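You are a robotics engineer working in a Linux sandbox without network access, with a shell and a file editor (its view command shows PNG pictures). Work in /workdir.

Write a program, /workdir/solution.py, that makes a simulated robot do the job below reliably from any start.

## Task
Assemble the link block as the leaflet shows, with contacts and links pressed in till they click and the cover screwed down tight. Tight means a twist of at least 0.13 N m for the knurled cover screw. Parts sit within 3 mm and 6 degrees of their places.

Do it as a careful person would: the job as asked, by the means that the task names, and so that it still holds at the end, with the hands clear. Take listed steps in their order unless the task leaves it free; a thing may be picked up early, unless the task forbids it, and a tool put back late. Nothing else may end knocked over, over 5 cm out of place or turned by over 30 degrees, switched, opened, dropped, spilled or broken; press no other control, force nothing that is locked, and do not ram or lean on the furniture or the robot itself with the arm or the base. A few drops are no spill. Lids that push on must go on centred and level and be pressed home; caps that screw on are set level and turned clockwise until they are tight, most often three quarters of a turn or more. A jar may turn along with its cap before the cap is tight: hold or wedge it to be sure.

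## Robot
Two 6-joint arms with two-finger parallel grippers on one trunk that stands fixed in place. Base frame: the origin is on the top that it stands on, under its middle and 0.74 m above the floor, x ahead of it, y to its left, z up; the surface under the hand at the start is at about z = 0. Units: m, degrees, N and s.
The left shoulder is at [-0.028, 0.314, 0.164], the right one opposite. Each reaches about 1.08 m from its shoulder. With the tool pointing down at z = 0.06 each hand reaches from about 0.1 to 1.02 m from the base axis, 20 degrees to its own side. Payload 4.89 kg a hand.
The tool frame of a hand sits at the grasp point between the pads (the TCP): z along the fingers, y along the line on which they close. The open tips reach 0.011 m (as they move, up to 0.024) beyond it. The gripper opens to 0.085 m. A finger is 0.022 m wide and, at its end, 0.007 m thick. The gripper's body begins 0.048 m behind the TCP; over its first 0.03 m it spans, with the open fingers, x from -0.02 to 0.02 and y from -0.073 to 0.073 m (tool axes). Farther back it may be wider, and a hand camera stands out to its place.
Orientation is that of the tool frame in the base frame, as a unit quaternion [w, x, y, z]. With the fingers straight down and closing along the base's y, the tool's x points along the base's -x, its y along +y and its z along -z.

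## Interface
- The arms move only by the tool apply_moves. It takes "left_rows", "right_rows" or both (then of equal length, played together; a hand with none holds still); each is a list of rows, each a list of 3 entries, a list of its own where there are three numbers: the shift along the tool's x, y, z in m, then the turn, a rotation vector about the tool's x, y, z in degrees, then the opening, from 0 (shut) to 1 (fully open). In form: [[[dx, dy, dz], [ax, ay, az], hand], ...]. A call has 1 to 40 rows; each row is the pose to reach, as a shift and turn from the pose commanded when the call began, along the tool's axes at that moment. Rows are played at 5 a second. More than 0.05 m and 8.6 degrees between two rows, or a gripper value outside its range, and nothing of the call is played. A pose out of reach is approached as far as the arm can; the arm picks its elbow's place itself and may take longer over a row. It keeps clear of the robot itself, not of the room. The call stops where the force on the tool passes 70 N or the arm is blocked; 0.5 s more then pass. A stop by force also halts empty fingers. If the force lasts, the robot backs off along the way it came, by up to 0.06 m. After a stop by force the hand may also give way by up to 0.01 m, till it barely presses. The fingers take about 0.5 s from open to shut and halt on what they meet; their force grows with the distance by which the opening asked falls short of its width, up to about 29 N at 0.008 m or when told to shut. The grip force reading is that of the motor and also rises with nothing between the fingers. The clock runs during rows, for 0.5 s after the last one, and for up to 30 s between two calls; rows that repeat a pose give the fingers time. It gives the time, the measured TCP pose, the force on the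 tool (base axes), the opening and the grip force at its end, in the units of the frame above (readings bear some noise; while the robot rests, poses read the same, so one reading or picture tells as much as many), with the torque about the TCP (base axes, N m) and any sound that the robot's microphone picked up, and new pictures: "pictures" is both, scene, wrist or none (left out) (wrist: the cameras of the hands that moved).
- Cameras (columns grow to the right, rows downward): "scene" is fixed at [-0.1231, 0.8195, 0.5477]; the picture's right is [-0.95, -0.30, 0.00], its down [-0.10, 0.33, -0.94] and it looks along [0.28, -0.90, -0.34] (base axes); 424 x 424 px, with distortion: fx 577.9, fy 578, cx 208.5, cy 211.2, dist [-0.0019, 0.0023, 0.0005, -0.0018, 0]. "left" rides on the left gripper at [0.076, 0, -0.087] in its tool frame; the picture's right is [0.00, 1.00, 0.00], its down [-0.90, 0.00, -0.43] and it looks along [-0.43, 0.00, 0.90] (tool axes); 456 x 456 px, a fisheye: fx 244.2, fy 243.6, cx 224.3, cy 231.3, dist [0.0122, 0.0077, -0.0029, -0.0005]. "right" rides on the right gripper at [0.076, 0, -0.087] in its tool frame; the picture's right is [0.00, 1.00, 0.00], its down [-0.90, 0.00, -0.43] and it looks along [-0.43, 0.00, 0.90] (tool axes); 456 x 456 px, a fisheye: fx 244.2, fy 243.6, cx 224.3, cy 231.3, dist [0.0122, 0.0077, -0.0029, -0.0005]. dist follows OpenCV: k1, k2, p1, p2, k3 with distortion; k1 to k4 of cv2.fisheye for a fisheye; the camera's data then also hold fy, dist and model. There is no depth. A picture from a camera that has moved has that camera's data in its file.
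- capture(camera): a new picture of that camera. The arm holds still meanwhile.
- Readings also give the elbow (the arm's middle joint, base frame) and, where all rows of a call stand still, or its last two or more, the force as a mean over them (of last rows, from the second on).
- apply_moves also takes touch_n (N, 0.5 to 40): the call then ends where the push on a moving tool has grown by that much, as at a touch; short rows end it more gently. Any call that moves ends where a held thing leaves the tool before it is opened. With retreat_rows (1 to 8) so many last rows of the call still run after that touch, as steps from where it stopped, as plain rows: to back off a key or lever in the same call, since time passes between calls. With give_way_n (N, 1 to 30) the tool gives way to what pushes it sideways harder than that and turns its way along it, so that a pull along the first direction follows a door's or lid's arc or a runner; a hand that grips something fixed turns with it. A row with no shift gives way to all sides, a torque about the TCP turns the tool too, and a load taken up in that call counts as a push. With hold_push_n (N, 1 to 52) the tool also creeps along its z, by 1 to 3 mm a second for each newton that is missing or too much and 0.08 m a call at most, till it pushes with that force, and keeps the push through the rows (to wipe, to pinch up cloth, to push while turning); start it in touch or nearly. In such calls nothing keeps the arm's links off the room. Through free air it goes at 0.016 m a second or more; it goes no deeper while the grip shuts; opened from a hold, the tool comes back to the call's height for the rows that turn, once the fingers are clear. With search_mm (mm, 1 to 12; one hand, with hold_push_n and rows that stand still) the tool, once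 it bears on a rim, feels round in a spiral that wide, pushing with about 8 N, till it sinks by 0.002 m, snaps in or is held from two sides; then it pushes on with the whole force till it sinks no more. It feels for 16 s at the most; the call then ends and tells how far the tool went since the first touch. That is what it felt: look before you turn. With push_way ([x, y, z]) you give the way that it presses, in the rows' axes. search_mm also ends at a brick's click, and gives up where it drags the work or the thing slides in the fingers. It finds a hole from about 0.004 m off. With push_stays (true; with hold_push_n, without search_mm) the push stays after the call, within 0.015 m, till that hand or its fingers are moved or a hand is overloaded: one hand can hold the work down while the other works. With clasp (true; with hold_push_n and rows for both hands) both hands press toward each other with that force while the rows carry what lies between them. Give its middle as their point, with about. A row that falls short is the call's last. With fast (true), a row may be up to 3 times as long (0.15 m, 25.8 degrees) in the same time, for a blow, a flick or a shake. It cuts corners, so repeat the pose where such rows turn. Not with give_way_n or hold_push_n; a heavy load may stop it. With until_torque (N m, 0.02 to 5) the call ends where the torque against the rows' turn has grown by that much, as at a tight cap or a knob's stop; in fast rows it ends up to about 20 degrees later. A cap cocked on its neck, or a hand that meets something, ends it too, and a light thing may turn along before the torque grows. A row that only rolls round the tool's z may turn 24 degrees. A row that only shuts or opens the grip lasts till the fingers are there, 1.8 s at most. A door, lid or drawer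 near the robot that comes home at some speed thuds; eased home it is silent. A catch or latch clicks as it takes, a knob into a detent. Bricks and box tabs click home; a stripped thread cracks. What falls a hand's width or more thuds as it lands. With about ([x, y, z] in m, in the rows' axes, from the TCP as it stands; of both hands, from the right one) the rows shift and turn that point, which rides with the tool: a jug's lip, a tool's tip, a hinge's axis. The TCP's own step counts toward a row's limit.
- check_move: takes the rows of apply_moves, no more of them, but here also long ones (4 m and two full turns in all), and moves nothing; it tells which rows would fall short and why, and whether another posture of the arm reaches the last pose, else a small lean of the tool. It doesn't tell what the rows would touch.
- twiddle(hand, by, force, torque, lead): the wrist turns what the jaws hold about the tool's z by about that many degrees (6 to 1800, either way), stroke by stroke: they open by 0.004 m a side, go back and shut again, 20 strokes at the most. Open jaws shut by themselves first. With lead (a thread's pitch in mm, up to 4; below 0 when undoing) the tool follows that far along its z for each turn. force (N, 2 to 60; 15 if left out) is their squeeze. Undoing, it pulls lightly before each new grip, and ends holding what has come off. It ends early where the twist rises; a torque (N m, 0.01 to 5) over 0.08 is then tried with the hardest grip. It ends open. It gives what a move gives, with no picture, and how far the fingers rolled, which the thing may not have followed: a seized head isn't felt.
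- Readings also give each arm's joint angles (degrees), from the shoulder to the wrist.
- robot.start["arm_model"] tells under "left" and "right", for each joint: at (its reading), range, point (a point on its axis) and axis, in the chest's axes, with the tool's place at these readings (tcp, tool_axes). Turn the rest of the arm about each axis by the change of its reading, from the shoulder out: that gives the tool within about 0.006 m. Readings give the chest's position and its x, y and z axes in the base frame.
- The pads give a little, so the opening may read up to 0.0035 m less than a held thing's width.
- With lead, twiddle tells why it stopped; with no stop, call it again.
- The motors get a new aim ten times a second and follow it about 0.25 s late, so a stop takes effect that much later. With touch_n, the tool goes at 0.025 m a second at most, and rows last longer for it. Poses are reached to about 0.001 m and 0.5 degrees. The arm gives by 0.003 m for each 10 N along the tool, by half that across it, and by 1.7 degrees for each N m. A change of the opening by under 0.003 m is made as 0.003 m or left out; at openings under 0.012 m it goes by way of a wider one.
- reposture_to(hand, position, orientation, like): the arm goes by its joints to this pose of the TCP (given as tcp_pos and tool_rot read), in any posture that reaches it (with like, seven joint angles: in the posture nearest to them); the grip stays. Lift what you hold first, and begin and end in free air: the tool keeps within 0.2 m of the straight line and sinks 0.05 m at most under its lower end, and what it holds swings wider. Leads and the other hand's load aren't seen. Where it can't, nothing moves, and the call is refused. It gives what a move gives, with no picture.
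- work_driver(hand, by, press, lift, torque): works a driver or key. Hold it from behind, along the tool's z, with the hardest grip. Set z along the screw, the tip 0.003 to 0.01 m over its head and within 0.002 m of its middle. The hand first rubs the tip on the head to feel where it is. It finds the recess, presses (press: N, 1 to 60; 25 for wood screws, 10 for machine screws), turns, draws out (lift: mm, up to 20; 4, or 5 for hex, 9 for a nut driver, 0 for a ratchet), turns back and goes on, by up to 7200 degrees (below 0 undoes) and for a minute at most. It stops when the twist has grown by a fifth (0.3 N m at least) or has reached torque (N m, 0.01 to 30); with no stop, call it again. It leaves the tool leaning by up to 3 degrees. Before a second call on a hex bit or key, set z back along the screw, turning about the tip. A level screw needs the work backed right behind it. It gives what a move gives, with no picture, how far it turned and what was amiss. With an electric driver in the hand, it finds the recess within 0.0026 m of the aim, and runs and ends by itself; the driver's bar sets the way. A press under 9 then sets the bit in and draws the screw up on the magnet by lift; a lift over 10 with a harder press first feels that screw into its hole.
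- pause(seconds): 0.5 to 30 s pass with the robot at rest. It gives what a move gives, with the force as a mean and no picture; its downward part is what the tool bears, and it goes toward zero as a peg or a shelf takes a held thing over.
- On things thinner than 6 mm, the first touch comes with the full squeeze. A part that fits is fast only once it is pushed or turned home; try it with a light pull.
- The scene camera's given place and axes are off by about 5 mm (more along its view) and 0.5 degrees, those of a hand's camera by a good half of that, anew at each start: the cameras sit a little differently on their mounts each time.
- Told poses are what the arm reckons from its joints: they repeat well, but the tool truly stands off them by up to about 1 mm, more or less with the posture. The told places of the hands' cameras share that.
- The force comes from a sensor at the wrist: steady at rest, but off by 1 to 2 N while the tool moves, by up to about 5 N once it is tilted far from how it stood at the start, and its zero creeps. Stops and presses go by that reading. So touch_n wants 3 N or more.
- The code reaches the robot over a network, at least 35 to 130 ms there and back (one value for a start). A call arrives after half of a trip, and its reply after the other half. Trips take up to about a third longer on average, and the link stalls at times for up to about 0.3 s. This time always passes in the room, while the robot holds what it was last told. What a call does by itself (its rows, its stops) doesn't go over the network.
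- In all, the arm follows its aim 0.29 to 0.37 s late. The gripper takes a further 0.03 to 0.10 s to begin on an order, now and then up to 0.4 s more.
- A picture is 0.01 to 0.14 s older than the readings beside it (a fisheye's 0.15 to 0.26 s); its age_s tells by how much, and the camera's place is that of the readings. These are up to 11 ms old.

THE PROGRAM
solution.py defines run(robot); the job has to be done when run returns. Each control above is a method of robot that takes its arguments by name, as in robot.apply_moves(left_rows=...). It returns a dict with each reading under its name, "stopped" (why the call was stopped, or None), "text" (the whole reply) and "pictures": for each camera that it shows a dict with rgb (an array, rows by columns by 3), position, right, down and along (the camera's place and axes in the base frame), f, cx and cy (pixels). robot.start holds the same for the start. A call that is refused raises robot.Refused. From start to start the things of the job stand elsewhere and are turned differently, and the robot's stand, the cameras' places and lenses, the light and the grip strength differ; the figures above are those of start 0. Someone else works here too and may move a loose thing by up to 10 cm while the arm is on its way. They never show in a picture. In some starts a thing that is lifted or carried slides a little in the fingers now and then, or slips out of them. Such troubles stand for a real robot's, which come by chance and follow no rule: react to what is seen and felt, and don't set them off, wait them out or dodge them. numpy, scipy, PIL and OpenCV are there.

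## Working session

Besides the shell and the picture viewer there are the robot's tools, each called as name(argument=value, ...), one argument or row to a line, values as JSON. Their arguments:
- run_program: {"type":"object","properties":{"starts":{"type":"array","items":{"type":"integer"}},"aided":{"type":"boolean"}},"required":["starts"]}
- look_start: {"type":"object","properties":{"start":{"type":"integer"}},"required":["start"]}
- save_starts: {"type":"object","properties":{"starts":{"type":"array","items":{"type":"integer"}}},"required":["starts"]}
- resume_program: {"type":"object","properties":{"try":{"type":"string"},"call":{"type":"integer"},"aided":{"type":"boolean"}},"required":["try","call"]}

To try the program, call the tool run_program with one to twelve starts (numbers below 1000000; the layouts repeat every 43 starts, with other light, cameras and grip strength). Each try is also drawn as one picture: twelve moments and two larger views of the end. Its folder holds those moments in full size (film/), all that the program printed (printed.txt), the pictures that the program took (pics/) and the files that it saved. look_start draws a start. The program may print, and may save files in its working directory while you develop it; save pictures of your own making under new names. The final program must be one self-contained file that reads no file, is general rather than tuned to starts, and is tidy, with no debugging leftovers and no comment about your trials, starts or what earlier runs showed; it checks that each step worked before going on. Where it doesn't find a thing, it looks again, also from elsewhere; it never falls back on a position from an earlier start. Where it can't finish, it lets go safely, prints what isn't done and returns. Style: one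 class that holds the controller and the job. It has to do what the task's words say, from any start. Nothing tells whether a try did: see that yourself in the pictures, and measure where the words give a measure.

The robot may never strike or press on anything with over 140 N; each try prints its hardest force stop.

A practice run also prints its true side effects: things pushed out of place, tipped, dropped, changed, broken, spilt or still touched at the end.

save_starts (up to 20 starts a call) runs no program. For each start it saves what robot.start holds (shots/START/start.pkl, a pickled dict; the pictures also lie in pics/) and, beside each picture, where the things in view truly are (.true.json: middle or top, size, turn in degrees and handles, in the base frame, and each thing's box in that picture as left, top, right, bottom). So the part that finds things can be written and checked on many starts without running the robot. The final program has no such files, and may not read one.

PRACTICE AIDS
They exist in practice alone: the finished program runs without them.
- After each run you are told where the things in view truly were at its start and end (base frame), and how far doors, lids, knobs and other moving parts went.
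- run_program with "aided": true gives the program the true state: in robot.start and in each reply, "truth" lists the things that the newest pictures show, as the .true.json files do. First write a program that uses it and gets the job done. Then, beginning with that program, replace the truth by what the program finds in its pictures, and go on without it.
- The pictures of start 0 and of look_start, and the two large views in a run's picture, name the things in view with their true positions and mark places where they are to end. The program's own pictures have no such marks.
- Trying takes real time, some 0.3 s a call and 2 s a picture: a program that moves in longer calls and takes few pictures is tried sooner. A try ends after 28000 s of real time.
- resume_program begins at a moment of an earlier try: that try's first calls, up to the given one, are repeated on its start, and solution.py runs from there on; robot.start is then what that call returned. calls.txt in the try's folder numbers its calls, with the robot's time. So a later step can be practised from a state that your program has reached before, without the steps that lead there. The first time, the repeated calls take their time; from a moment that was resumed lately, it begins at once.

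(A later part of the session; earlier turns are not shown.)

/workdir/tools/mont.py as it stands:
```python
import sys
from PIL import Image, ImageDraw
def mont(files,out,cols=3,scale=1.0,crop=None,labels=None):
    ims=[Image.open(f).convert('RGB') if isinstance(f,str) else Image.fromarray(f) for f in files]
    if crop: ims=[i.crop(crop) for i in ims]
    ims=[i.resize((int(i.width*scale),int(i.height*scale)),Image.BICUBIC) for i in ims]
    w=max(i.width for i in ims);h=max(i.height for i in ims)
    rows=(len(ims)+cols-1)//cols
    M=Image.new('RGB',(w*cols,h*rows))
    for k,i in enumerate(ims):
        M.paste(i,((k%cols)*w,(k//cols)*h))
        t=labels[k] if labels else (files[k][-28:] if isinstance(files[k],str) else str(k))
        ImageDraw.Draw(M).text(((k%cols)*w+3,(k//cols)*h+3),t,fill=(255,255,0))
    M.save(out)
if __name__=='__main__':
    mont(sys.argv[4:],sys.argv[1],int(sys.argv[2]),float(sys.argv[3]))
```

```bash
cd /workdir && sed -n 790,1140p dev/final.py; cat dev/tail.py; cat dev/lib.py
```

```text
            if lift <= allowance:
                yield grip, end + [0, 0, lift, 0, 0]

    def approach(self, pose):
        """Waypoints from the hub to above a hand pose; the hand turns while it is upright."""
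        return [np.r_[HUB, pose[3], 0], np.r_[pose[:2], HUB[2], pose[3:]]]

    def reachable(self, transfers):
        """The first of these transfers that the arm can make."""
        known = {}
        for grip, end in transfers:
            for goal in (grip.pose, end):
                key = (*np.round(goal[:2] / 0.03), *np.round(goal[3:] / 5))
                if key not in known:
                    known[key] = self.reaches(*self.approach(goal), goal, goal + [0, 0, 0.05, 0, 0])
                if not known[key]:
                    break
            else:
                return grip, end
        return None

    def resting_frames(self, part):
        """Sets of frames for a part laid on the contact tray; a barrier has to jut out over an edge."""
        places = [((0.086, 0), 0), ((-0.086, 0), 180)] + [((x, y), 90 * np.sign(y)) for y in (-0.058, 0.058)
                                                          for x in (-0.03, 0.03)]
        if part.kind != 'barrier':
            places = [((0.04, 0), 180), ((-0.04, 0), 0)] + [(np.multiply(at, 0.75), yaw) for at, yaw in places]
        for at, yaw in places:
            axes, middle = self.frame('contact tray', at, TRAY_TOP, yaw)
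            frames = []
            for tilt, roll in product((90, 110), range(90, 450, {'screw': 45, 'contact': 90}.get(part.kind, 180))):
                lying = axes @ Rotation.from_euler('YZ', [tilt, roll], degrees=True).as_matrix()
                frames.append((lying, middle - axes[:, 0] * SHAPES[part.kind][-1][3] / 2
                               - [0, 0, (self.corners(part.kind) @ lying[2]).min()]))
            yield frames

    def plan(self, part, frame):
        """A transfer that stands a part in its slot, or else one that lays it where that can be done next."""
        upright = [self.frame(part.tray, part.slot, FEET[part.kind][0], yaw)
                   for yaw in range(0, 360, 30 if SHAPES[part.kind][0][4] else 180)]

        def to_slot(grips):
            return self.reachable(self.transfers(part, [grip for grip in grips if not grip.skew], upright,
                                                 TRAY_TOP - FEET[part.kind][0] - 0.005))

        grips = self.grips(part, frame)
        transfer = to_slot(grips)
        if transfer:
            return *transfer, True
        for frames in self.resting_frames(part):
            transfer = self.reachable(self.transfers(part, grips, frames, 0.005))
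            if transfer and to_slot(self.grips(part, frames[0])):
                return *transfer, False
        raise RuntimeError(f'a {part.kind} lies where the hand cannot take it')

    def retrieve(self, part, may_stay):
        """Stands a part that went astray in its slot again; true if it may stay in the block and stands there."""
        near = self.here()[:2]
        self.rise()
        self.survey()
        for _ in range(6):
            frame = axes, origin = self.locate(part, near)
            if part.kind == 'barrier' and axes[2, 2] < 0:
                frame = axes, origin = axes * (1, -1, -1), origin + axes[:, 2] * SHAPES['barrier'][0][3]
            in_tray, in_block = [axes[2, 2] > 0.975 and np.linalg.norm((origin - seat)[:2]) < 0.004
                                 and origin[2] < seat[2] + 0.007 for _, seat in self.seats(part)]
            if in_tray or in_block and may_stay:
                return not in_tray
            self.move(np.r_[HUB, -90, 0])
            grip, end, upright = self.plan(part, frame)
            self.log('plan', grip.pose, grip.width, grip.skew, grip.merit, end, upright)
            try:
                self.opening['left'] = grip.opening
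                for waypoint in self.approach(grip.pose):
                    self.move(waypoint)
                self.take(grip.pose, grip.width, grip.opening, 0.005)
                for waypoint in self.approach(grip.pose)[::-1] + self.approach(end):
                    self.move(waypoint)
                self.insert(end, 0.008 if upright else 0.03, 4)
                self.release(grip.opening)
            except LookupError:
                self.held = None
            near = self.here()[:2]
            self.rise(HUB[2])
            self.move(self.approach(self.here())[0])
        raise RuntimeError(f'a {part.kind} could not be stood in its slot again')

    # ------------------------------------------------------------------- job

    def survey(self):
        """Finds the trays and the cover, or makes sure that they are still where they were."""
        self.travel(OVERVIEWS[0])
        for name in ('contact tray', 'link tray', 'cover'):
            pose, known = self.search(name), self.poses.get(name)
            if pose is None and known is None:
                self.find(name)
            elif pose is not None and (known is None or np.abs(pose - known)[:2].max() > 0.005):
                self.poses[name] = pose
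        if not self.raised['cover']:
            self.poses['stand'] = self.poses['cover'].copy()

    def prepare(self):
        self.move((0.38, 0.06, 0.25, 0, 0))
        for place in ((0.3, -0.27, 0.38), (0.3, -0.2, 0.64), (0.13, -0.07, 0.62)):
            self.move((*place, 0, 0), hand='right')
        self.calibrate()
        self.survey()

    def fit_parts(self, kind, bring, secure):
        """Brings each part of a kind to the block and secures it, fetching it back if it goes astray."""
        for part in [part for part in self.parts if part.kind == kind and not part.fitted]:
            placed = False
            for _ in range(8):
                try:
                    if not placed:
                        self.clicked = False
                        bring(part)
                        placed = True
                    secure(part)
                    break
                except LookupError as trouble:
                    print(f'A {kind} needs another go: {trouble}.')
                    self.held = None
                    placed = self.retrieve(part, not placed)
            else:
                raise RuntimeError(f'a {kind} could not be fitted')
            part.fitted = True
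            self.press_again()

    def press_again(self):
        """Presses contacts and links home once more if something was heard to pop out."""
        for _ in range(2):
            if self.popped and not self.raised['cover']:
                self.popped = False
                fitted = [part for part in self.parts if part.fitted]
                for part in [part for part in fitted if part.kind == 'link'] or fitted:
                    self.hover('base', part.place, 0.1, -90)
                    self.press(part.place, FEET[part.kind][1] + SHAPES[part.kind][-1][3], 36)

    def bring_contact(self, part):
        self.opening['left'] = 0.3
        self.hover('contact tray', self.under_camera(part.slot, -90), 0.07, -90, height=0.11)
        image, _, xy = self.top_view(self.spot('contact tray', part.slot, 0.044), (0.04, 0.04), 0.0003)
        glint = cv2.morphologyEx(image[..., 0], cv2.MORPH_OPEN, np.ones((5, 5))) / np.median(image[..., 0])
        metal = np.maximum(self.likeness(image, 'brass'), np.clip(glint * 4 - 7, -1, 1))
        i, j, yaw, score = self.rectangles(metal, (0.0132, 0.0165), 0.0003, 0.002, 1)[0]
        self.log('contact', xy[i, j], yaw, score, xy[i, j] - self.spot('contact tray', part.slot, 0)[:2])
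        tray = self.poses['contact tray']
        at, yaw = (xy[i, j] - tray[:2]) @ self.turn(tray[3]), yaw - 90 - tray[3]
        if score < 0.45 or np.linalg.norm(at - part.slot) > 0.007:
            raise LookupError('it does not stand in its hole')
        self.hover('contact tray', at, 0.06, yaw, height=0.06)
        self.take(self.spot('contact tray', at, 0.027, yaw), 0.013, 0.3)
        self.install('base', part.place, 0.034, 0, 0.02, 17, (0, 0, 0.09))

    def secure_contact(self, part):
        self.click_home(part)
        self.fill(part.place, (0.02, 0.022))

    def fit_contacts(self):
        self.fit_parts('contact', self.bring_contact, self.secure_contact)

    def slide_tray(self):
        """Draws the link tray away from the right arm's foot if the links are out of reach there."""
        for shift in np.arange(0, 0.041, 0.005):
            poses = [self.spot('link tray', slot, z, -90, 20) + [shift - 0.006, 0, 0, 0, 0]
                     for slot in LINK_SLOTS for z in (0.08, 0.025, 0.08)]
            if self.reaches(*poses):
                break
        self.log('slide', shift)
        if shift:
            self.opening['left'] = 0.17
            self.hover('link tray', BARRIER_SLOTS[1], 0.07)
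            self.move(self.spot('link tray', BARRIER_SLOTS[1], 0.06))
            self.lower(self.level + 0.023, 8)
            self.fingers(0)
            self.feel([shift, 0, 0], 12, 0.003)
            self.fingers(0.17)
            self.poses['link tray'][0] += shift

    def sort_links(self):
        """Tells by the handles' colours which link stands in which slot."""
        for at in ((0.02, 0.046), (-0.03, 0.06), (0.05, 0.08)):
            self.hover('link tray', at, CLEAR, -90, 10)
            handles = [self.top_view(self.spot('link tray', slot, 0.036), (0.012, 0.006), 0.001,
                                     self.poses['link tray'][3])[0] for slot in LINK_SLOTS]
            shares = np.array([[self.likeness(handle, colour).mean() for handle in handles] for colour in PHASES])
            self.log('colours', shares)
            phases, slots = linear_sum_assignment(-shares)
            if (shares[phases, slots] > 0).sum() >= 2:
                for part, slot in zip([part for part in self.parts if part.kind == 'link'], slots):
                    part.slot = LINK_SLOTS[slot]
                return
        raise RuntimeError('the colours of the links could not be told')

    def pick(self, part, z, width, opening, leans):
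        """Takes a part from the link tray, leaning as little as the arm's reach allows; gives the lean."""
        for lean in leans:
            goal = self.spot('link tray', part.slot, z, -90, lean)
            above = goal + [0, 0, CLEAR - z, 0, 0]
            if self.reaches(above, goal, above + [0.005, -0.015, 0, 0, 0]):
                break
        self.opening['left'] = opening
        self.hover('link tray', part.slot, 0.07, -90, lean)
        self.take(self.spot('link tray', part.slot, z, -90, lean), width, opening)
        return lean

    def bring_link(self, part):
        lean = self.pick(part, 0.0255, 0.024, 0.42, (20, 28))
        self.install('base', part.place, 0.0615, lean, 0.007, 15, (0, 0, 0.1))

    def fit_links(self):
        self.hover('link tray', (0.04, 0.046), CLEAR, -90, 10)
        self.slide_tray()
        self.sort_links()
        self.fit_parts('link', self.bring_link, self.click_home)

    def bring_barrier(self, part):
        lean = self.pick(part, 0.019, 0.076, 1, (0, 10, 20))
        self.install('base', part.place, 0.038, lean, 0.008, 5, (0, -0.01, 0.11))
        self.rise(0.09)

    def barrier_offsets(self):
        """How far the top of each barrier stands outward of its groove; None where there is none."""
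        self.hover('base', self.under_camera((0, 0), -90), 0.09, -90, height=0.09)
        image = self.top_view(self.spot('base', (0, 0), 0.067), (0.06, 0.06), 0.0002, self.poses['base'][3])[0]
        white, offsets = np.median(image.min(-1), 0), []
        middle = len(white) // 2
        for side in (white[middle:], white[middle::-1]):
            fall = (side[:-8] - side[8:])[75:140]
            offsets.append((fall.argmax() + 79) * 0.0002 - 0.0215 if fall.max() > 0.25 else None)
        self.log('barriers', str(offsets))
        return offsets

    def secure_barrier(self, part):
        """Pinches the barriers upright for as long as they lean in their grooves."""
        grooves = GROOVES[:GROOVES.index(part.place) + 1]
        for _ in range(5):
            offsets = self.barrier_offsets()[:len(grooves)]
            if offsets[-1] is None:
                raise LookupError('it does not stand in its groove')
            leaning = [groove for groove, offset in zip(grooves, offsets) if abs(offset or 0) > 0.0017]
            if not leaning:
                break
            for _, y in leaning:
                self.opening['left'] = 0.17
                self.hover('base', (0.028, y), 0.09, height=0.09)
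                self.move(self.spot('base', (0.028, y), 0.075))
                if not self.lower(self.spot('base', (0.028, y), 0.059)[2], 4):
                    self.fingers(0)
                    self.fingers(0.17)
                self.rise(0.09)
        self.fill(part.place, (0.08, 0.008))

    def fit_barriers(self):
        self.fit_parts('barrier', self.bring_barrier, self.secure_barrier)

    def find_cover(self):
        """Finds the cover on its stand, on the block or on the bench."""
        for overview in OVERVIEWS:
            self.travel(overview)
            for height in (0, COVER_RISE + 0.002, -0.022):
                self.raised['cover'] = height
                pose = self.search('cover')
                if pose is not None:
                    self.poses['cover'] = pose
                    return
        raise RuntimeError('the cover was not found')

    def fit_cover(self):
        for _ in range(6):
            try:
                self.opening['left'] = 0.4
                self.hover('cover', self.under_camera((0, 0), 0, 0, 0.04), 0.09)
                self.hover('cover', (0, 0), 0.07, height=0.07)
                self.take(self.spot('cover', (0, 0), 0.0275), 0.018, 0.4)
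                self.install('base', (0, 0), 0.0275 + COVER_RISE, 0, 0.004, 5, (0.045, 0, CLEAR))
                self.rise(0.1)
                if all(abs(self.press((0, y), 0.073, 5)) < 0.0023 for y in (0.05, -0.05) if not self.rise(0.1)):
                    self.raised['cover'] = COVER_RISE
                    self.poses['cover'] = self.poses['base'] + [0, 0, COVER_RISE, 0]
                    return
            except LookupError as trouble:
                print(f'The cover needs another go: {trouble}.')
                self.held = None
            self.find_cover()
        raise RuntimeError('the cover could not be fitted')

    def bring_screw(self, part):
        lean = self.pick(part, 0.0215, 0.02, 0.42, (20, 28))
        self.held = self.held[0], 0.36
        self.install('cover', part.place, 0.0375, lean, 0.004, 4, (0, -0.015, 0.068))

    def twiddle(self, by, torque):
        """Turns the screw between the fingers; tells whether the twist rose."""
        stopped = self.note(self.robot.twiddle(hand='left', by=by, force=15, lead=float(np.sign(by)), torque=torque))
        self.aim['left'] = self.tool()
        return 'twist' in (stopped or '')

    def secure_screw(self, part):
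        """Turns a screw till it is tight and its head is down on the cover."""
        proud = 0.0065
        for _ in range(4):
            self.opening['left'] = 0.36
            self.hover('cover', part.place, 0.078)
            self.move(self.spot('cover', part.place, 0.053))
            self.lower(self.spot('cover', part.place, 0.0305 + min(proud, 0.0055))[2], 6)
            if abs(self.fingers(0) - 0.02) > 0.003:
                self.fingers(0.36)
                raise LookupError('it does not stand in its hole')
            tight = any(self.twiddle(900, 0.17) for _ in range(3))
            self.fingers(0.36)
            self.rise(0.11)
            self.poses['base'] = self.poses['cover'] - [0, 0, COVER_RISE, 0]
            proud = self.press(part.place, 0.086, 5)
            if tight and proud < 0.002:
                return
            if tight:
                self.fingers(0.36)
                self.lower(self.here()[2] - 0.0245 + proud, 6)
                self.twiddle(-720, 0.5)
                self.fingers(0.36)
        raise RuntimeError('a screw does not go tight')

    def fit_screws(self):
        self.fit_parts('screw', self.bring_screw, self.secure_screw)

    def withdraw(self):
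        """Sets down whatever the hand holds and takes the hand clear."""
        try:
            if self.held:
                self.put_back()
            self.travel(OVERVIEWS[0], look=False)
        except (LookupError, RuntimeError, self.robot.Refused) as trouble:
            print(f'The hand could not be taken clear: {trouble}.')

    def assemble(self):
        steps = [('finding the kit', self.prepare), ('contacts', self.fit_contacts), ('links', self.fit_links),
                 ('barriers', self.fit_barriers), ('cover', self.fit_cover), ('cover screws', self.fit_screws)]
        try:
            while steps:
                steps[0][1]()
                steps.pop(0)
            print('The link block is assembled.')
        except (LookupError, RuntimeError, self.robot.Refused) as trouble:
            print(f'Stopped, because {trouble}. Not done: {", ".join(name for name, _ in steps)}.')
        self.withdraw()


def run(robot):
    LinkBlockAssembler(robot).assemble()


import pickle as _pk, sys as _sys, traceback as _tb
class _Spy:
    def __init__(s, robot):
        s._r = robot; s.start = robot.start; s.Refused = robot.Refused; s.n = 0; s.f = open('log.txt', 'w'); s.job = None
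    def w(s, *a):
        def f(x):
            if isinstance(x, str): return x
            try: return np.array2string(np.asarray(x, float), precision=4, suppress_small=True, max_line_width=300).replace('\n', '')
            except Exception: return str(x)
        print(*[f(x) for x in a], file=s.f, flush=True)
    def __getattr__(s, name):
        def call(**k):
            r = getattr(s._r, name)(**k); s.n += 1
            who = '<'.join([f.name for f in _tb.extract_stack()[::-1] if f.name not in ('call', 'play', 'run', '<module>', 'assemble', '<lambda>', '_run_code', '_run_module_as_main')][:3])
            if name == 'check_move':
                s.w(f'#{s.n} check', r['text'][:110].replace('\n', ' ')); return r
            extra = [l for l in r['text'].split('\n') if not l.startswith(('left_', 'right_', 'chest', 'time_s', 'left joints', 'right joints', 'pictures', 'hardest', 'stops so'))]
            q = r['left_tool_rot']; R = Rotation.from_quat([*q[1:], q[0]]).as_matrix(); tip = np.array(r['left_tcp_pos']) + R[:, 2] * TIP
            s.w(f"#{s.n} t{r['time_s']} {who}", (tip * 1e3).round(1), 'F', r['left_force'], 'o', r['left_opening'], r['left_finger_force'], {a: b for a, b in k.items() if 'rows' not in a and a != 'pictures'} or '',
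                str(extra or '').replace('the force on the tool changed by as much as was asked', 'TOUCH').replace("; the commanded pose now lies on the row's line, as far along as the tool got", ''))
            for c, p in r.get('pictures', {}).items():
                _pk.dump({'pic': p, 'r': {a: b for a, b in r.items() if a != 'pictures'}, 'who': who, 'mount': s.job.mount, 'grey': s.job.grey, 'level': s.job.level, 'poses': dict(s.job.poses)}, open(f'p_{s.n:03d}.pkl', 'wb'))
            if r.get('pictures') and 'truth' in r:
                for t in r['truth']:
                    d = np.array(t['centre']) - tip
                    if np.hypot(*d[:2]) < 0.02 and d[2] > -0.035 and r['left_finger_force'] > 10 and 'base' not in t['name']:
                        s.w('      held', t['name'], (R.T @ d * 1e3).round(1), 'yaw', t['yaw'], 'tilt', t['tilt'])
            return r
        return call
def run(robot):
    spy = _Spy(robot); job = LinkBlockAssembler(spy); spy.job = job; job.log = lambda *a: spy.w('   >>', *a)
    try:
        DEV_ENTRY(job) if 'DEV_ENTRY' in globals() else job.assemble()
    except Exception:
        spy.w(_tb.format_exc()); print(_tb.format_exc()[-300:])
def _restore(j, run, n):
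    import glob
    f = [f for f in sorted(glob.glob(f'/workdir/runs/{run}/p_*.pkl')) if int(f[-7:-4]) <= n][-1]
    p = _pk.load(open(f, 'rb')); j.mount, j.grey, j.level, j.poses = p['mount'], p['grey'], p['level'], p['poses']
def _truth(j, name):
    j.play([[[0, 0, 0], [0, 0, 0], j.opening['left']]], pictures='wrist'); r = j.state
    return [t for t in r['truth'] if name in t['name'] and t['centre'][1] < 0.1]
import sys, pickle, glob, importlib, numpy as np, cv2
sys.path[:0]=['/workdir/tools','/workdir/dev']
from mont import mont
import final
from final import *
np.set_printoptions(precision=2,suppress=True,linewidth=200)
class R:
    def __init__(s,r): s.start=r
def job(p):
    j=final.LinkBlockAssembler(R(p['r'])); j.picture=p['pic']; j.mount=p['mount']; j.grey=p['grey']; j.level=p['level']; j.poses={k:v.copy() for k,v in p['poses'].items()}; return j
def pics(run): 
    out=[]
    for f in sorted(glob.glob(f'/workdir/runs/{run}/p_*.pkl')):
        p=pickle.load(open(f,'rb')); p['n']=int(f[-7:-4]); out.append(p)
    return out
def one(run,n):
    p=pickle.load(open(f'/workdir/runs/{run}/p_{n:03d}.pkl','rb')); p['n']=n; return p
def th(p,n): return [t for t in p['r']['truth'] if n in t['name'] and t['centre'][1]<0.07]
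def draw(j,name,pose,s=2,crop=(0,456)):
    cam=j.camera(); m=j.models[name]; im=cv2.resize(cam['rgb'],None,fx=s,fy=s,interpolation=cv2.INTER_CUBIC)
    pts=j.placed(m,pose); px=j.project(cam,pts)
    out=np.c_[m[:,3:5]@j.turn(pose[3]).T,np.zeros(len(m))]; facing=((cam['place']-pts)*out).sum(1)>0
    for q,k,f in zip(px,m[:,5],facing):
        if k==(RIM if f else FOOT): continue
        cv2.circle(im,(int((q[0]+.5)*s*16-8),int((q[1]+.5)*s*16-8)),12,[(255,0,0),(0,255,0),(255,255,0),(255,0,255),(0,255,255),(255,0,0),(255,255,255),(255,128,0)][int(k)%8],-1,cv2.LINE_AA,4)
    return im[crop[0]*s:crop[1]*s]
def cases(pat='028_*'):
    out=[]
    for d in sorted(glob.glob(f'/workdir/runs/{pat}')):
        for c in pickle.load(open(d+'/cases.pkl','rb')):
            c['run']=d.split('/')[-1]; out.append(c)
    return out
```

```bash
cd /workdir && cat dev/final.py dev/tail.py > solution.py && python3 -c "import ast;ast.parse(open('solution.py').read())"
```

```text
(no output)
```

run_program(
  starts=[2,13,10,14],
  aided=true,
)

```text
start 2: the program ran to its end; ended at 643 s after 302 calls; force stops 0; side effects: none; picture: runs/030_start2/film.png
truly, at the start (base frame, m): blue contact base middle [0.343, -0.25, 0.036], turned -99.0 degrees; white phase barrier middle [0.321, -0.399, 0.027], turned -97.0 degrees; white phase barrier middle [0.315, -0.441, 0.027], turned -97.0 degrees; amber clear cover middle [0.231, -0.238, 0.032], turned -85.0 degrees; heavy fork contact middle [0.164, -0.034, 0.024], turned -36.0 degrees; heavy fork contact middle [0.183, -0.097, 0.024], turned -94.0 degrees; heavy fork contact middle [0.221, -0.016, 0.024], turned -62.0 degrees; heavy fork contact middle [0.241, -0.079, 0.024], turned -45.0 degrees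; heavy fork contact middle [0.278, 0.002, 0.024], turned -51.0 degrees; heavy fork contact middle [0.298, -0.061, 0.024], turned -31.0 degrees; red blade link middle [0.214, -0.432, 0.023], turned -97.0 degrees; yellow blade link middle [0.208, -0.478, 0.023], turned -97.0 degrees; blue blade link middle [0.219, -0.386, 0.023], turned -97.0 degrees; knurled cover screw middle [0.284, -0.485, 0.018], turned 33.0 degrees; knurled cover screw middle [0.337, -0.492, 0.018], turned 53.0 degrees; link block leaflet middle [0.569, -0.246, 0.133], turned -75.0 degrees
truly, at the end (base frame, m): blue contact base middle [0.342, -0.25, 0.036], turned -99.0 degrees; white phase barrier middle [0.318, -0.394, 0.018], turned 92.0 degrees; white phase barrier middle [0.321, -0.426, 0.027], turned -92.0 degrees; amber clear cover middle [0.231, -0.238, 0.032], turned -85.0 degrees; heavy fork contact middle [0.314, -0.286, 0.031], turned -99.0 degrees; heavy fork contact middle [0.358, -0.293, 0.031], turned -99.0 degrees; heavy fork contact middle [0.32, -0.246, 0.031], turned -99.0 degrees; heavy fork contact middle [0.364, -0.253, 0.031], turned -99.0 degrees; heavy fork contact middle [0.327, -0.207, 0.031], turned -99.0 degrees; heavy fork contact middle [0.37, -0.214, 0.031], turned -99.0 degrees; red blade link middle [0.349, -0.211, 0.05], turned -99.0 degrees; yellow blade link middle [0.342, -0.25, 0.05], turned -9.0 degrees; blue blade link middle [0.336, -0.289, 0.05], turned -99.0 degrees; knurled cover screw middle [0.293, -0.471, 0.018], turned 37.0 degrees; knurled cover screw middle [0.346, -0.474, 0.018], turned 58.0 degrees; link block leaflet middle [0.569, -0.246, 0.133], turned -75.0 degrees
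A barrier needs another go: it does not go in.
A barrier needs another go: it does not go in.
Stopped, because a barrier lies where the hand cannot take it. Not done: barriers, cover, cover screws.

start 13: the program ran to its end; ended at 365 s after 188 calls; force stops 0; side effects: none; picture: runs/030_start13/film.png
truly, at the start (base frame, m): blue contact base middle [0.33, -0.244, 0.036], turned -95.0 degrees; white phase barrier middle [0.387, -0.393, 0.027], turned -98.0 degrees; white phase barrier middle [0.381, -0.435, 0.027], turned -98.0 degrees; amber clear cover middle [0.179, -0.212, 0.032], turned -93.0 degrees; heavy fork contact middle [0.274, -0.006, 0.024], turned -61.0 degrees; heavy fork contact middle [0.264, -0.071, 0.024], turned -120.0 degrees; heavy fork contact middle [0.334, -0.015, 0.024], turned -88.0 degrees; heavy fork contact middle [0.324, -0.08, 0.024], turned -71.0 degrees; heavy fork contact middle [0.393, -0.023, 0.024], turned -77.0 degrees; heavy fork contact middle [0.383, -0.089, 0.024], turned -57.0 degrees; red blade link middle [0.279, -0.425, 0.023], turned -98.0 degrees; yellow blade link middle [0.273, -0.47, 0.023], turned -98.0 degrees; blue blade link middle [0.286, -0.379, 0.023], turned -98.0 degrees; knurled cover screw middle [0.349, -0.479, 0.018], turned 32.0 degrees; knurled cover screw middle [0.402, -0.486, 0.018], turned 53.0 degrees; green kit board middle [0.333, -0.432, 0.008], turned -98.0 degrees
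truly, at the end (base frame, m): blue contact base middle [0.33, -0.242, 0.036], turned -96.0 degrees; white phase barrier middle [0.387, -0.393, 0.027], turned -98.0 degrees; white phase barrier middle [0.381, -0.435, 0.027], turned -98.0 degrees; amber clear cover middle [0.179, -0.212, 0.032], turned -93.0 degrees; heavy fork contact middle [0.304, -0.28, 0.031], turned -96.0 degrees; heavy fork contact middle [0.348, -0.284, 0.031], turned -96.0 degrees; heavy fork contact middle [0.308, -0.24, 0.031], turned -96.0 degrees; heavy fork contact middle [0.352, -0.245, 0.031], turned -96.0 degrees; heavy fork contact middle [0.312, -0.2, 0.031], turned -96.0 degrees; heavy fork contact middle [0.356, -0.205, 0.031], turned -96.0 degrees; red blade link middle [0.334, -0.203, 0.05], turned -96.0 degrees; yellow blade link middle [0.33, -0.242, 0.05], turned -6.0 degrees; blue blade link middle [0.322, -0.271, 0.058], turned 2.0 degrees; knurled cover screw middle [0.349, -0.479, 0.018], turned 32.0 degrees; link block leaflet middle [0.58, -0.228, 0.133], turned -94.0 degrees; green kit board middle [0.329, -0.047, 0.008], turned -98.0 degrees
A link needs another go: it slipped out of the fingers.
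Stopped, because it slipped out of the fingers. Not done: links, barriers, cover, cover screws.

start 10: the program ran to its end; ended at 1383 s after 622 calls; force stops 0; side effects: none; picture: runs/030_start10/film.png
truly, at the start (base frame, m): blue contact base middle [0.377, -0.238, 0.036], turned -71.0 degrees; white phase barrier middle [0.354, -0.381, 0.027], turned -81.0 degrees; white phase barrier middle [0.361, -0.422, 0.027], turned -81.0 degrees; amber clear cover middle [0.234, -0.25, 0.032], turned -88.0 degrees; heavy fork contact middle [0.256, 0.008, 0.024], turned -53.0 degrees; heavy fork contact middle [0.256, -0.058, 0.024], turned -111.0 degrees; heavy fork contact middle [0.316, 0.008, 0.024], turned -80.0 degrees; heavy fork contact middle [0.316, -0.058, 0.024], turned -62.0 degrees; heavy fork contact middle [0.376, 0.008, 0.024], turned -68.0 degrees; heavy fork contact middle [0.376, -0.058, 0.024], turned -49.0 degrees; red blade link middle [0.261, -0.443, 0.023], turned -81.0 degrees; yellow blade link middle [0.269, -0.488, 0.023], turned -81.0 degrees; blue blade link middle [0.254, -0.397, 0.023], turned -81.0 degrees; knurled cover screw middle [0.343, -0.474, 0.018], turned 49.0 degrees; knurled cover screw middle [0.397, -0.465, 0.018], turned 70.0 degrees; green kit board middle [0.316, -0.025, 0.008], turned -90.0 degrees
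truly, at the end (base frame, m): blue contact base middle [0.375, -0.24, 0.036], turned -73.0 degrees; white phase barrier middle [0.357, -0.378, 0.032], turned -80.0 degrees; white phase barrier middle [0.37, -0.419, 0.027], turned -80.0 degrees; amber clear cover middle [0.234, -0.25, 0.032], turned -88.0 degrees; heavy fork contact middle [0.366, -0.284, 0.031], turned -72.0 degrees; heavy fork contact middle [0.396, -0.233, 0.031], turned -72.0 degrees; heavy fork contact middle [0.384, -0.195, 0.031], turned -71.0 degrees; red blade link middle [0.363, -0.202, 0.05], turned -73.0 degrees; yellow blade link middle [0.375, -0.24, 0.05], turned 17.0 degrees; blue blade link middle [0.387, -0.278, 0.05], turned -73.0 degrees; knurled cover screw middle [0.353, -0.471, 0.018], turned 48.0 degrees; knurled cover screw middle [0.406, -0.462, 0.018], turned 69.0 degrees; link block leaflet middle [0.561, -0.216, 0.133], turned -89.0 degrees; green kit board middle [0.234, -0.25, 0.011], turned -88.0 degrees; green kit board middle [0.321, -0.022, 0.008], turned -90.0 degrees; green kit board middle [0.324, -0.432, 0.008], turned -80.0 degrees
A barrier needs another go: it does not go in.
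A barrier needs another go: it does not go in.
A barrier needs another go: it does not go in.
A barrier needs another go: it does not go in.
A barrier needs another go: it does not go in.
A barrier needs another go: it does not go in.
Stopped, because a barrier could not be stood in its slot again. Not done: barriers, cover, cover screws.

start 14: the program ran to its end; ended at 625 s after 444 calls; force stops 0; side effects: none; picture: runs/030_start14/film.png
truly, at the start (base frame, m): blue contact base middle [0.386, -0.247, 0.036], turned -96.0 degrees; white phase barrier middle [0.31, -0.399, 0.027], turned -97.0 degrees; white phase barrier middle [0.305, -0.44, 0.027], turned -97.0 degrees; amber clear cover middle [0.207, -0.203, 0.032], turned -85.0 degrees; heavy fork contact middle [0.224, -0.001, 0.024], turned -53.0 degrees; heavy fork contact middle [0.224, -0.067, 0.024], turned -111.0 degrees; heavy fork contact middle [0.284, 0.0, 0.024], turned -80.0 degrees; heavy fork contact middle [0.284, -0.066, 0.024], turned -62.0 degrees; heavy fork contact middle [0.344, 0.0, 0.024], turned -68.0 degrees; heavy fork contact middle [0.344, -0.066, 0.024], turned -48.0 degrees; red blade link middle [0.203, -0.432, 0.023], turned -97.0 degrees; yellow blade link middle [0.198, -0.478, 0.023], turned -97.0 degrees; blue blade link middle [0.209, -0.387, 0.023], turned -97.0 degrees; knurled cover screw middle [0.274, -0.485, 0.018], turned 33.0 degrees; knurled cover screw middle [0.327, -0.491, 0.018], turned 54.0 degrees; link block leaflet middle [0.594, -0.176, 0.133], turned -86.0 degrees
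truly, at the end (base frame, m): blue contact base middle [0.386, -0.247, 0.036], turned -96.0 degrees; white phase barrier middle [0.316, -0.346, 0.002], turned -99.0 degrees; white phase barrier middle [0.315, -0.435, 0.027], turned -96.0 degrees; amber clear cover middle [0.207, -0.203, 0.032], turned -85.0 degrees; heavy fork contact middle [0.359, -0.284, 0.031], turned -96.0 degrees; heavy fork contact middle [0.364, -0.244, 0.031], turned -96.0 degrees; heavy fork contact middle [0.408, -0.249, 0.031], turned -96.0 degrees; heavy fork contact middle [0.368, -0.205, 0.031], turned -97.0 degrees; heavy fork contact middle [0.412, -0.209, 0.031], turned -96.0 degrees; red blade link middle [0.39, -0.207, 0.05], turned -96.0 degrees; yellow blade link middle [0.386, -0.247, 0.05], turned -6.0 degrees; blue blade link middle [0.381, -0.286, 0.05], turned -96.0 degrees; knurled cover screw middle [0.284, -0.479, 0.018], turned 33.0 degrees; knurled cover screw middle [0.337, -0.485, 0.018], turned 54.0 degrees; link block leaflet middle [0.594, -0.176, 0.133], turned -86.0 degrees; green kit board middle [0.207, -0.203, 0.011], turned -85.0 degrees
A contact needs another go: it slipped out of the fingers.
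A barrier needs another go: it does not go in.
Stopped, because a barrier lies where the hand cannot take it. Not done: barriers, cover, cover screws.
```

```bash
cd /workdir && grep -n "retrieve\|>> locate\|>> plan\|insert\|take\|held" runs/030_start14/log.txt | cut -c1-260 | sed -n 1,75p
```

```text
33:#25 t49.7 move<take<bring_contact [344.  -65.2  59.7] F [-0.2 -0.5  0. ] o 0.0259 0.  
34:#26 t52.4 feel<lower<take [343.6 -65.2  26.5] F [-0.6 -0.1  0.6] o 0.0259 0.1 {'touch_n': 6} 
35:#27 t53.7 fingers<take<bring_contact [343.8 -65.3  27. ] F [ 0.1 -0.7  1.9] o 0.0129 24.1  
36:#28 t55.7 feel<take<bring_contact [343.4 -64.9  46.8] F [ 0.   0.  -0.1] o 0.0129 24. {'touch_n': 15} 
37:#29 t57.2 move<rise<take [343.2 -64.8 125.4] F [-0.3  0.   0.2] o 0. 19.9  ['stopped in row 5 (left hand): the held thing left the tool; the commanded pose is now the measured one']
50:   >> locate [ 0.344 -0.073] [ 0.3444 -0.0649  0.0037] [-0.0031  0.0071  1.    ] [ 0.6858  0.7277 -0.0031] 0.9804
57:#42 t78.9 move<take<bring_contact [343.5 -65.4  59.9] F [ 0.1 -0.3  0.6] o 0.0259 0.2  
58:#43 t81.6 feel<lower<take [342.7 -65.4  26.4] F [-0.4  0.1  1. ] o 0.0259 0. {'touch_n': 6} 
59:#44 t82.9 fingers<take<bring_contact [342.9 -65.5  26.7] F [-0.5  0.5  0.7] o 0.0133 24.1  
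60:#45 t85.0 feel<take<bring_contact [342.6 -65.4  46.9] F [-0.2  0.1 -0.4] o 0.0133 24.2 {'touch_n': 15} 
61:#46 t86.7 move<rise<take [342.9 -65.4 125.1] F [-0.4  0.4 -0.4] o 0.0133 23.7  
64:      held heavy fork contact [-1.9 -0.3  3. ] yaw -96. tilt 0.
67:#50 t92.8 move<insert<install [ 411.4 -208.    68.3] F [-0.2  0.   0.6] o 0.0129 23.8  
68:#51 t96.2 feel<lower<insert [ 411.7 -207.9   35. ] F [ 1.   0.5 -0.2] o 0.0129 23.6 {'touch_n': 8} ["stopped in row 14 (left hand): TOUCH"]
69:   >> insert [ 0.0005  0.0004  0.001  -0.0788  0.0766] 0. 0.
83:#61 t113.2 move<take<bring_contact [283.  -65.6  59.5] F [ 0.1 -0.5  0.7] o 0.0259 0.1  
84:#62 t115.9 feel<lower<take [283.5 -66.3  27.2] F [-0.3  0.1  1. ] o 0.0259 0. {'touch_n': 6} 
85:#63 t117.2 fingers<take<bring_contact [283.5 -66.3  27.4] F [0.  0.4 1.7] o 0.0133 23.8  
86:#64 t119.1 feel<take<bring_contact [283.1 -65.9  47.3] F [-0.1  0.3  0.1] o 0.0133 23.9 {'touch_n': 15} 
87:#65 t120.8 move<rise<take [282.7 -65.5 124.8] F [-0.1 -0.1 -0.4] o 0.0133 23.7  
90:      held heavy fork contact [-0.7 -0.1  3. ] yaw -96. tilt 1.
93:#69 t126.5 move<insert<install [ 407.4 -248.4   67.8] F [ 0.2 -0.1  0.7] o 0.0133 23.7  
94:#70 t130.1 feel<lower<insert [ 407.7 -248.6   35.5] F [ 0.4 -0.5  1.8] o 0.0133 23.8 {'touch_n': 8} ["stopped in row 15 (left hand): TOUCH"]
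95:   >> insert [ 0.0008 -0.0005  0.0013  0.109  -0.0087] 0. 0.
109:#80 t147.2 move<take<bring_contact [222.4 -65.3  59.8] F [ 0.4 -0.1  0.7] o 0.0259 0.  
110:#81 t149.8 feel<lower<take [222.5 -65.7  26.5] F [0.  0.3 0.6] o 0.0259 0.1 {'touch_n': 6} 
111:#82 t151.1 fingers<take<bring_contact [222.9 -65.8  26.8] F [0.  0.1 1. ] o 0.0133 24.  
112:#83 t153.2 feel<take<bring_contact [222.7 -66.   47.2] F [-0.5 -0.3  0. ] o 0.0129 23.4 {'touch_n': 15} 
113:#84 t154.9 move<rise<take [222.7 -65.8 124.2] F [ 0.2 -0.1 -0.1] o 0.0129 24.5  
116:      held heavy fork contact [-0.1 -0.4  2.9] yaw -97. tilt 1.
119:#88 t161.1 move<insert<install [ 402.7 -288.1   68.7] F [-0.3  0.2  0.7] o 0.0129 23.8  
120:#89 t164.7 feel<lower<insert [ 403.  -288.3   35.1] F [0.3 0.1 1.5] o 0.0129 23.4 {'touch_n': 8} ["stopped in row 15 (left hand): TOUCH"]
121:   >> insert [ 0.0005 -0.0007  0.001  -0.0693  0.2293] 0. 0.
135:#99 t181.6 move<take<bring_contact [342.6   0.5  59.8] F [-0.1 -0.1  0.6] o 0.0259 0.  
136:#100 t184.2 feel<lower<take [342.8  -0.   27.2] F [-0.2 -0.1  0.8] o 0.0259 0. {'touch_n': 6} 
137:#101 t185.5 fingers<take<bring_contact [342.9   0.   27.4] F [-1.1  0.3  3.2] o 0.0133 24.  
138:#102 t187.4 feel<take<bring_contact [342.9  -0.1  46.6] F [-0.4 -0.3 -0.6] o 0.0133 23.6 {'touch_n': 15} 
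139:#103 t189.1 move<rise<take [343.   -0.2 125.3] F [-0.1  0.3 -0.2] o 0.0133 23.8  
142:      held heavy fork contact [-0.3 -0.4  3.2] yaw -97. tilt 0.
145:#107 t194.9 move<insert<install [ 367.7 -203.9   67.8] F [0.  0.3 0.4] o 0.0133 23.5  
146:#108 t198.3 feel<lower<insert [ 367.8 -204.4   35.7] F [0.2 0.2 2.4] o 0.0133 24. {'touch_n': 8} ["stopped in row 15 (left hand): TOUCH"]
147:   >> insert [ 0.0002 -0.0005  0.0017  0.1892  0.0854] 0. 0.
161:#118 t214.8 move<take<bring_contact [282.9   0.5  59.7] F [-0.3 -0.2  0.1] o 0.0259 0.1  
162:#119 t217.5 feel<lower<take [283.2  -0.   26.7] F [-0.2  0.3  1.1] o 0.0259 0. {'touch_n': 6} 
163:#120 t218.8 fingers<take<bring_contact [283.2  -0.   27. ] F [-0.1  0.5  1.5] o 0.0133 23.3  
164:#121 t220.9 feel<take<bring_contact [282.9   0.2  47. ] F [-0.4 -0.2 -0.7] o 0.0133 23.7 {'touch_n': 15} 
165:#122 t222.6 move<rise<take [282.7   0.3 124.9] F [-0.4  0.1 -0.8] o 0.0133 24.2  
168:      held heavy fork contact [-0.1 -0.5  3.2] yaw -95. tilt 0.
171:#126 t228.5 move<insert<install [ 363.  -243.    68.2] F [-0.8 -0.6  0.7] o 0.0133 23.9  
172:#127 t232.1 feel<lower<insert [ 363.8 -243.8   35.3] F [-0.4 -0.7  1.8] o 0.0133 23.9 {'touch_n': 8} ["stopped in row 15 (left hand): TOUCH"]
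173:   >> insert [ 0.0007 -0.0005  0.0009  0.2525  0.1618] 0. 0.
187:#137 t249.4 move<take<bring_contact [222.5  -0.1  60.7] F [-0.1 -0.5  0. ] o 0.0259 0.  
188:#138 t252.1 feel<lower<take [222.9   0.8  26.6] F [-0.1 -0.5  1.4] o 0.0259 0.1 {'touch_n': 6} 
189:#139 t253.4 fingers<take<bring_contact [222.9   0.8  26.8] F [-0.3  0.3  1.9] o 0.0133 24.1  
190:#140 t255.4 feel<take<bring_contact [223.    0.5  46.9] F [-0.5  0.1 -0.2] o 0.0133 23.9 {'touch_n': 15} 
191:#141 t257.1 move<rise<take [223.    0.3 125.1] F [ 0.   0.  -0.4] o 0.0133 23.4  
194:      held heavy fork contact [-1.3 -0.3  2.7] yaw -96. tilt 0.
197:#145 t263.3 move<insert<install [ 358.8 -283.5   68.3] F [-0.4 -0.2  0.8] o 0.0133 24.  
198:#146 t266.8 feel<lower<insert [ 359.5 -283.2   35. ] F [-0.3  1.   1.7] o 0.0133 24. {'touch_n': 8} ["stopped in row 15 (left hand): TOUCH"]
199:   >> insert [ 0.0009 -0.0002  0.001  -0.1288  0.0946] 0. 0.
228:#168 t302.3 move<take<pick [ 206.5 -430.6   70.7] F [-0.4 -0.9  1. ] o 0.0359 0.  
229:#169 t305.6 feel<lower<take [ 206.5 -430.8   27.6] F [-0.5 -0.9  1.3] o 0.0359 0.1 {'touch_n': 6} 
230:#170 t306.9 fingers<take<pick [ 206.7 -430.8   27.8] F [ 0.4 -1.3  1.9] o 0.0241 24.  
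231:#171 t308.9 feel<take<pick [ 206.5 -430.4   47. ] F [-0.5 -0.7  0.4] o 0.0241 23.7 {'touch_n': 15} 
232:#172 t310.6 move<rise<take [ 206.5 -430.4  126.5] F [-0.1 -0.8  0.2] o 0.0241 23.5  
235:      held red blade link [ 0.1 -0.3  4.5] yaw -96. tilt 1.
238:#176 t316.6 move<insert<install [ 389.4 -205.7   83.1] F [-0.9 -0.8  1.1] o 0.0241 23.5  
239:#177 t319.5 feel<lower<insert [ 389.3 -205.8   55.8] F [-0.4 -0.4  2.5] o 0.0241 23.6 {'touch_n': 8} 
240:   >> insert [ 0.0001  0.0001 -0.0056  0.0609 -0.0312] 0. 0.
252:#187 t335.8 move<take<pick [ 202.  -477.5   70. ] F [-0.5 -0.7  1. ] o 0.0359 0.  
253:#188 t338.7 feel<lower<take [ 202.1 -476.7   34.9] F [-0.4 -0.9  1.2] o 0.0359 0. {'touch_n': 6} ["left hand out of reach, approached as far as the arm can: row 11 (row 11: the arm would meet the robot's body; short by 0.006 m and 0.0 degrees)"]
254:#189 t340.0 fingers<take<pick [ 202.  -476.7   35.1] F [-0.4 -0.5  1.5] o 0.0241 23.8  
255:#190 t342.0 feel<take<pick [ 202.1 -476.7   55.3] F [-0.5 -1.1  0. ] o 0.0241 24.1 {'touch_n': 15} 
256:#191 t343.7 move<rise<take [ 203.2 -476.8  134.5] F [-0.4 -1.   0.6] o 0.0241 24.2  
259:      held yellow blade link [ 3.4  0.4 11.5] yaw -6. tilt 0.
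```

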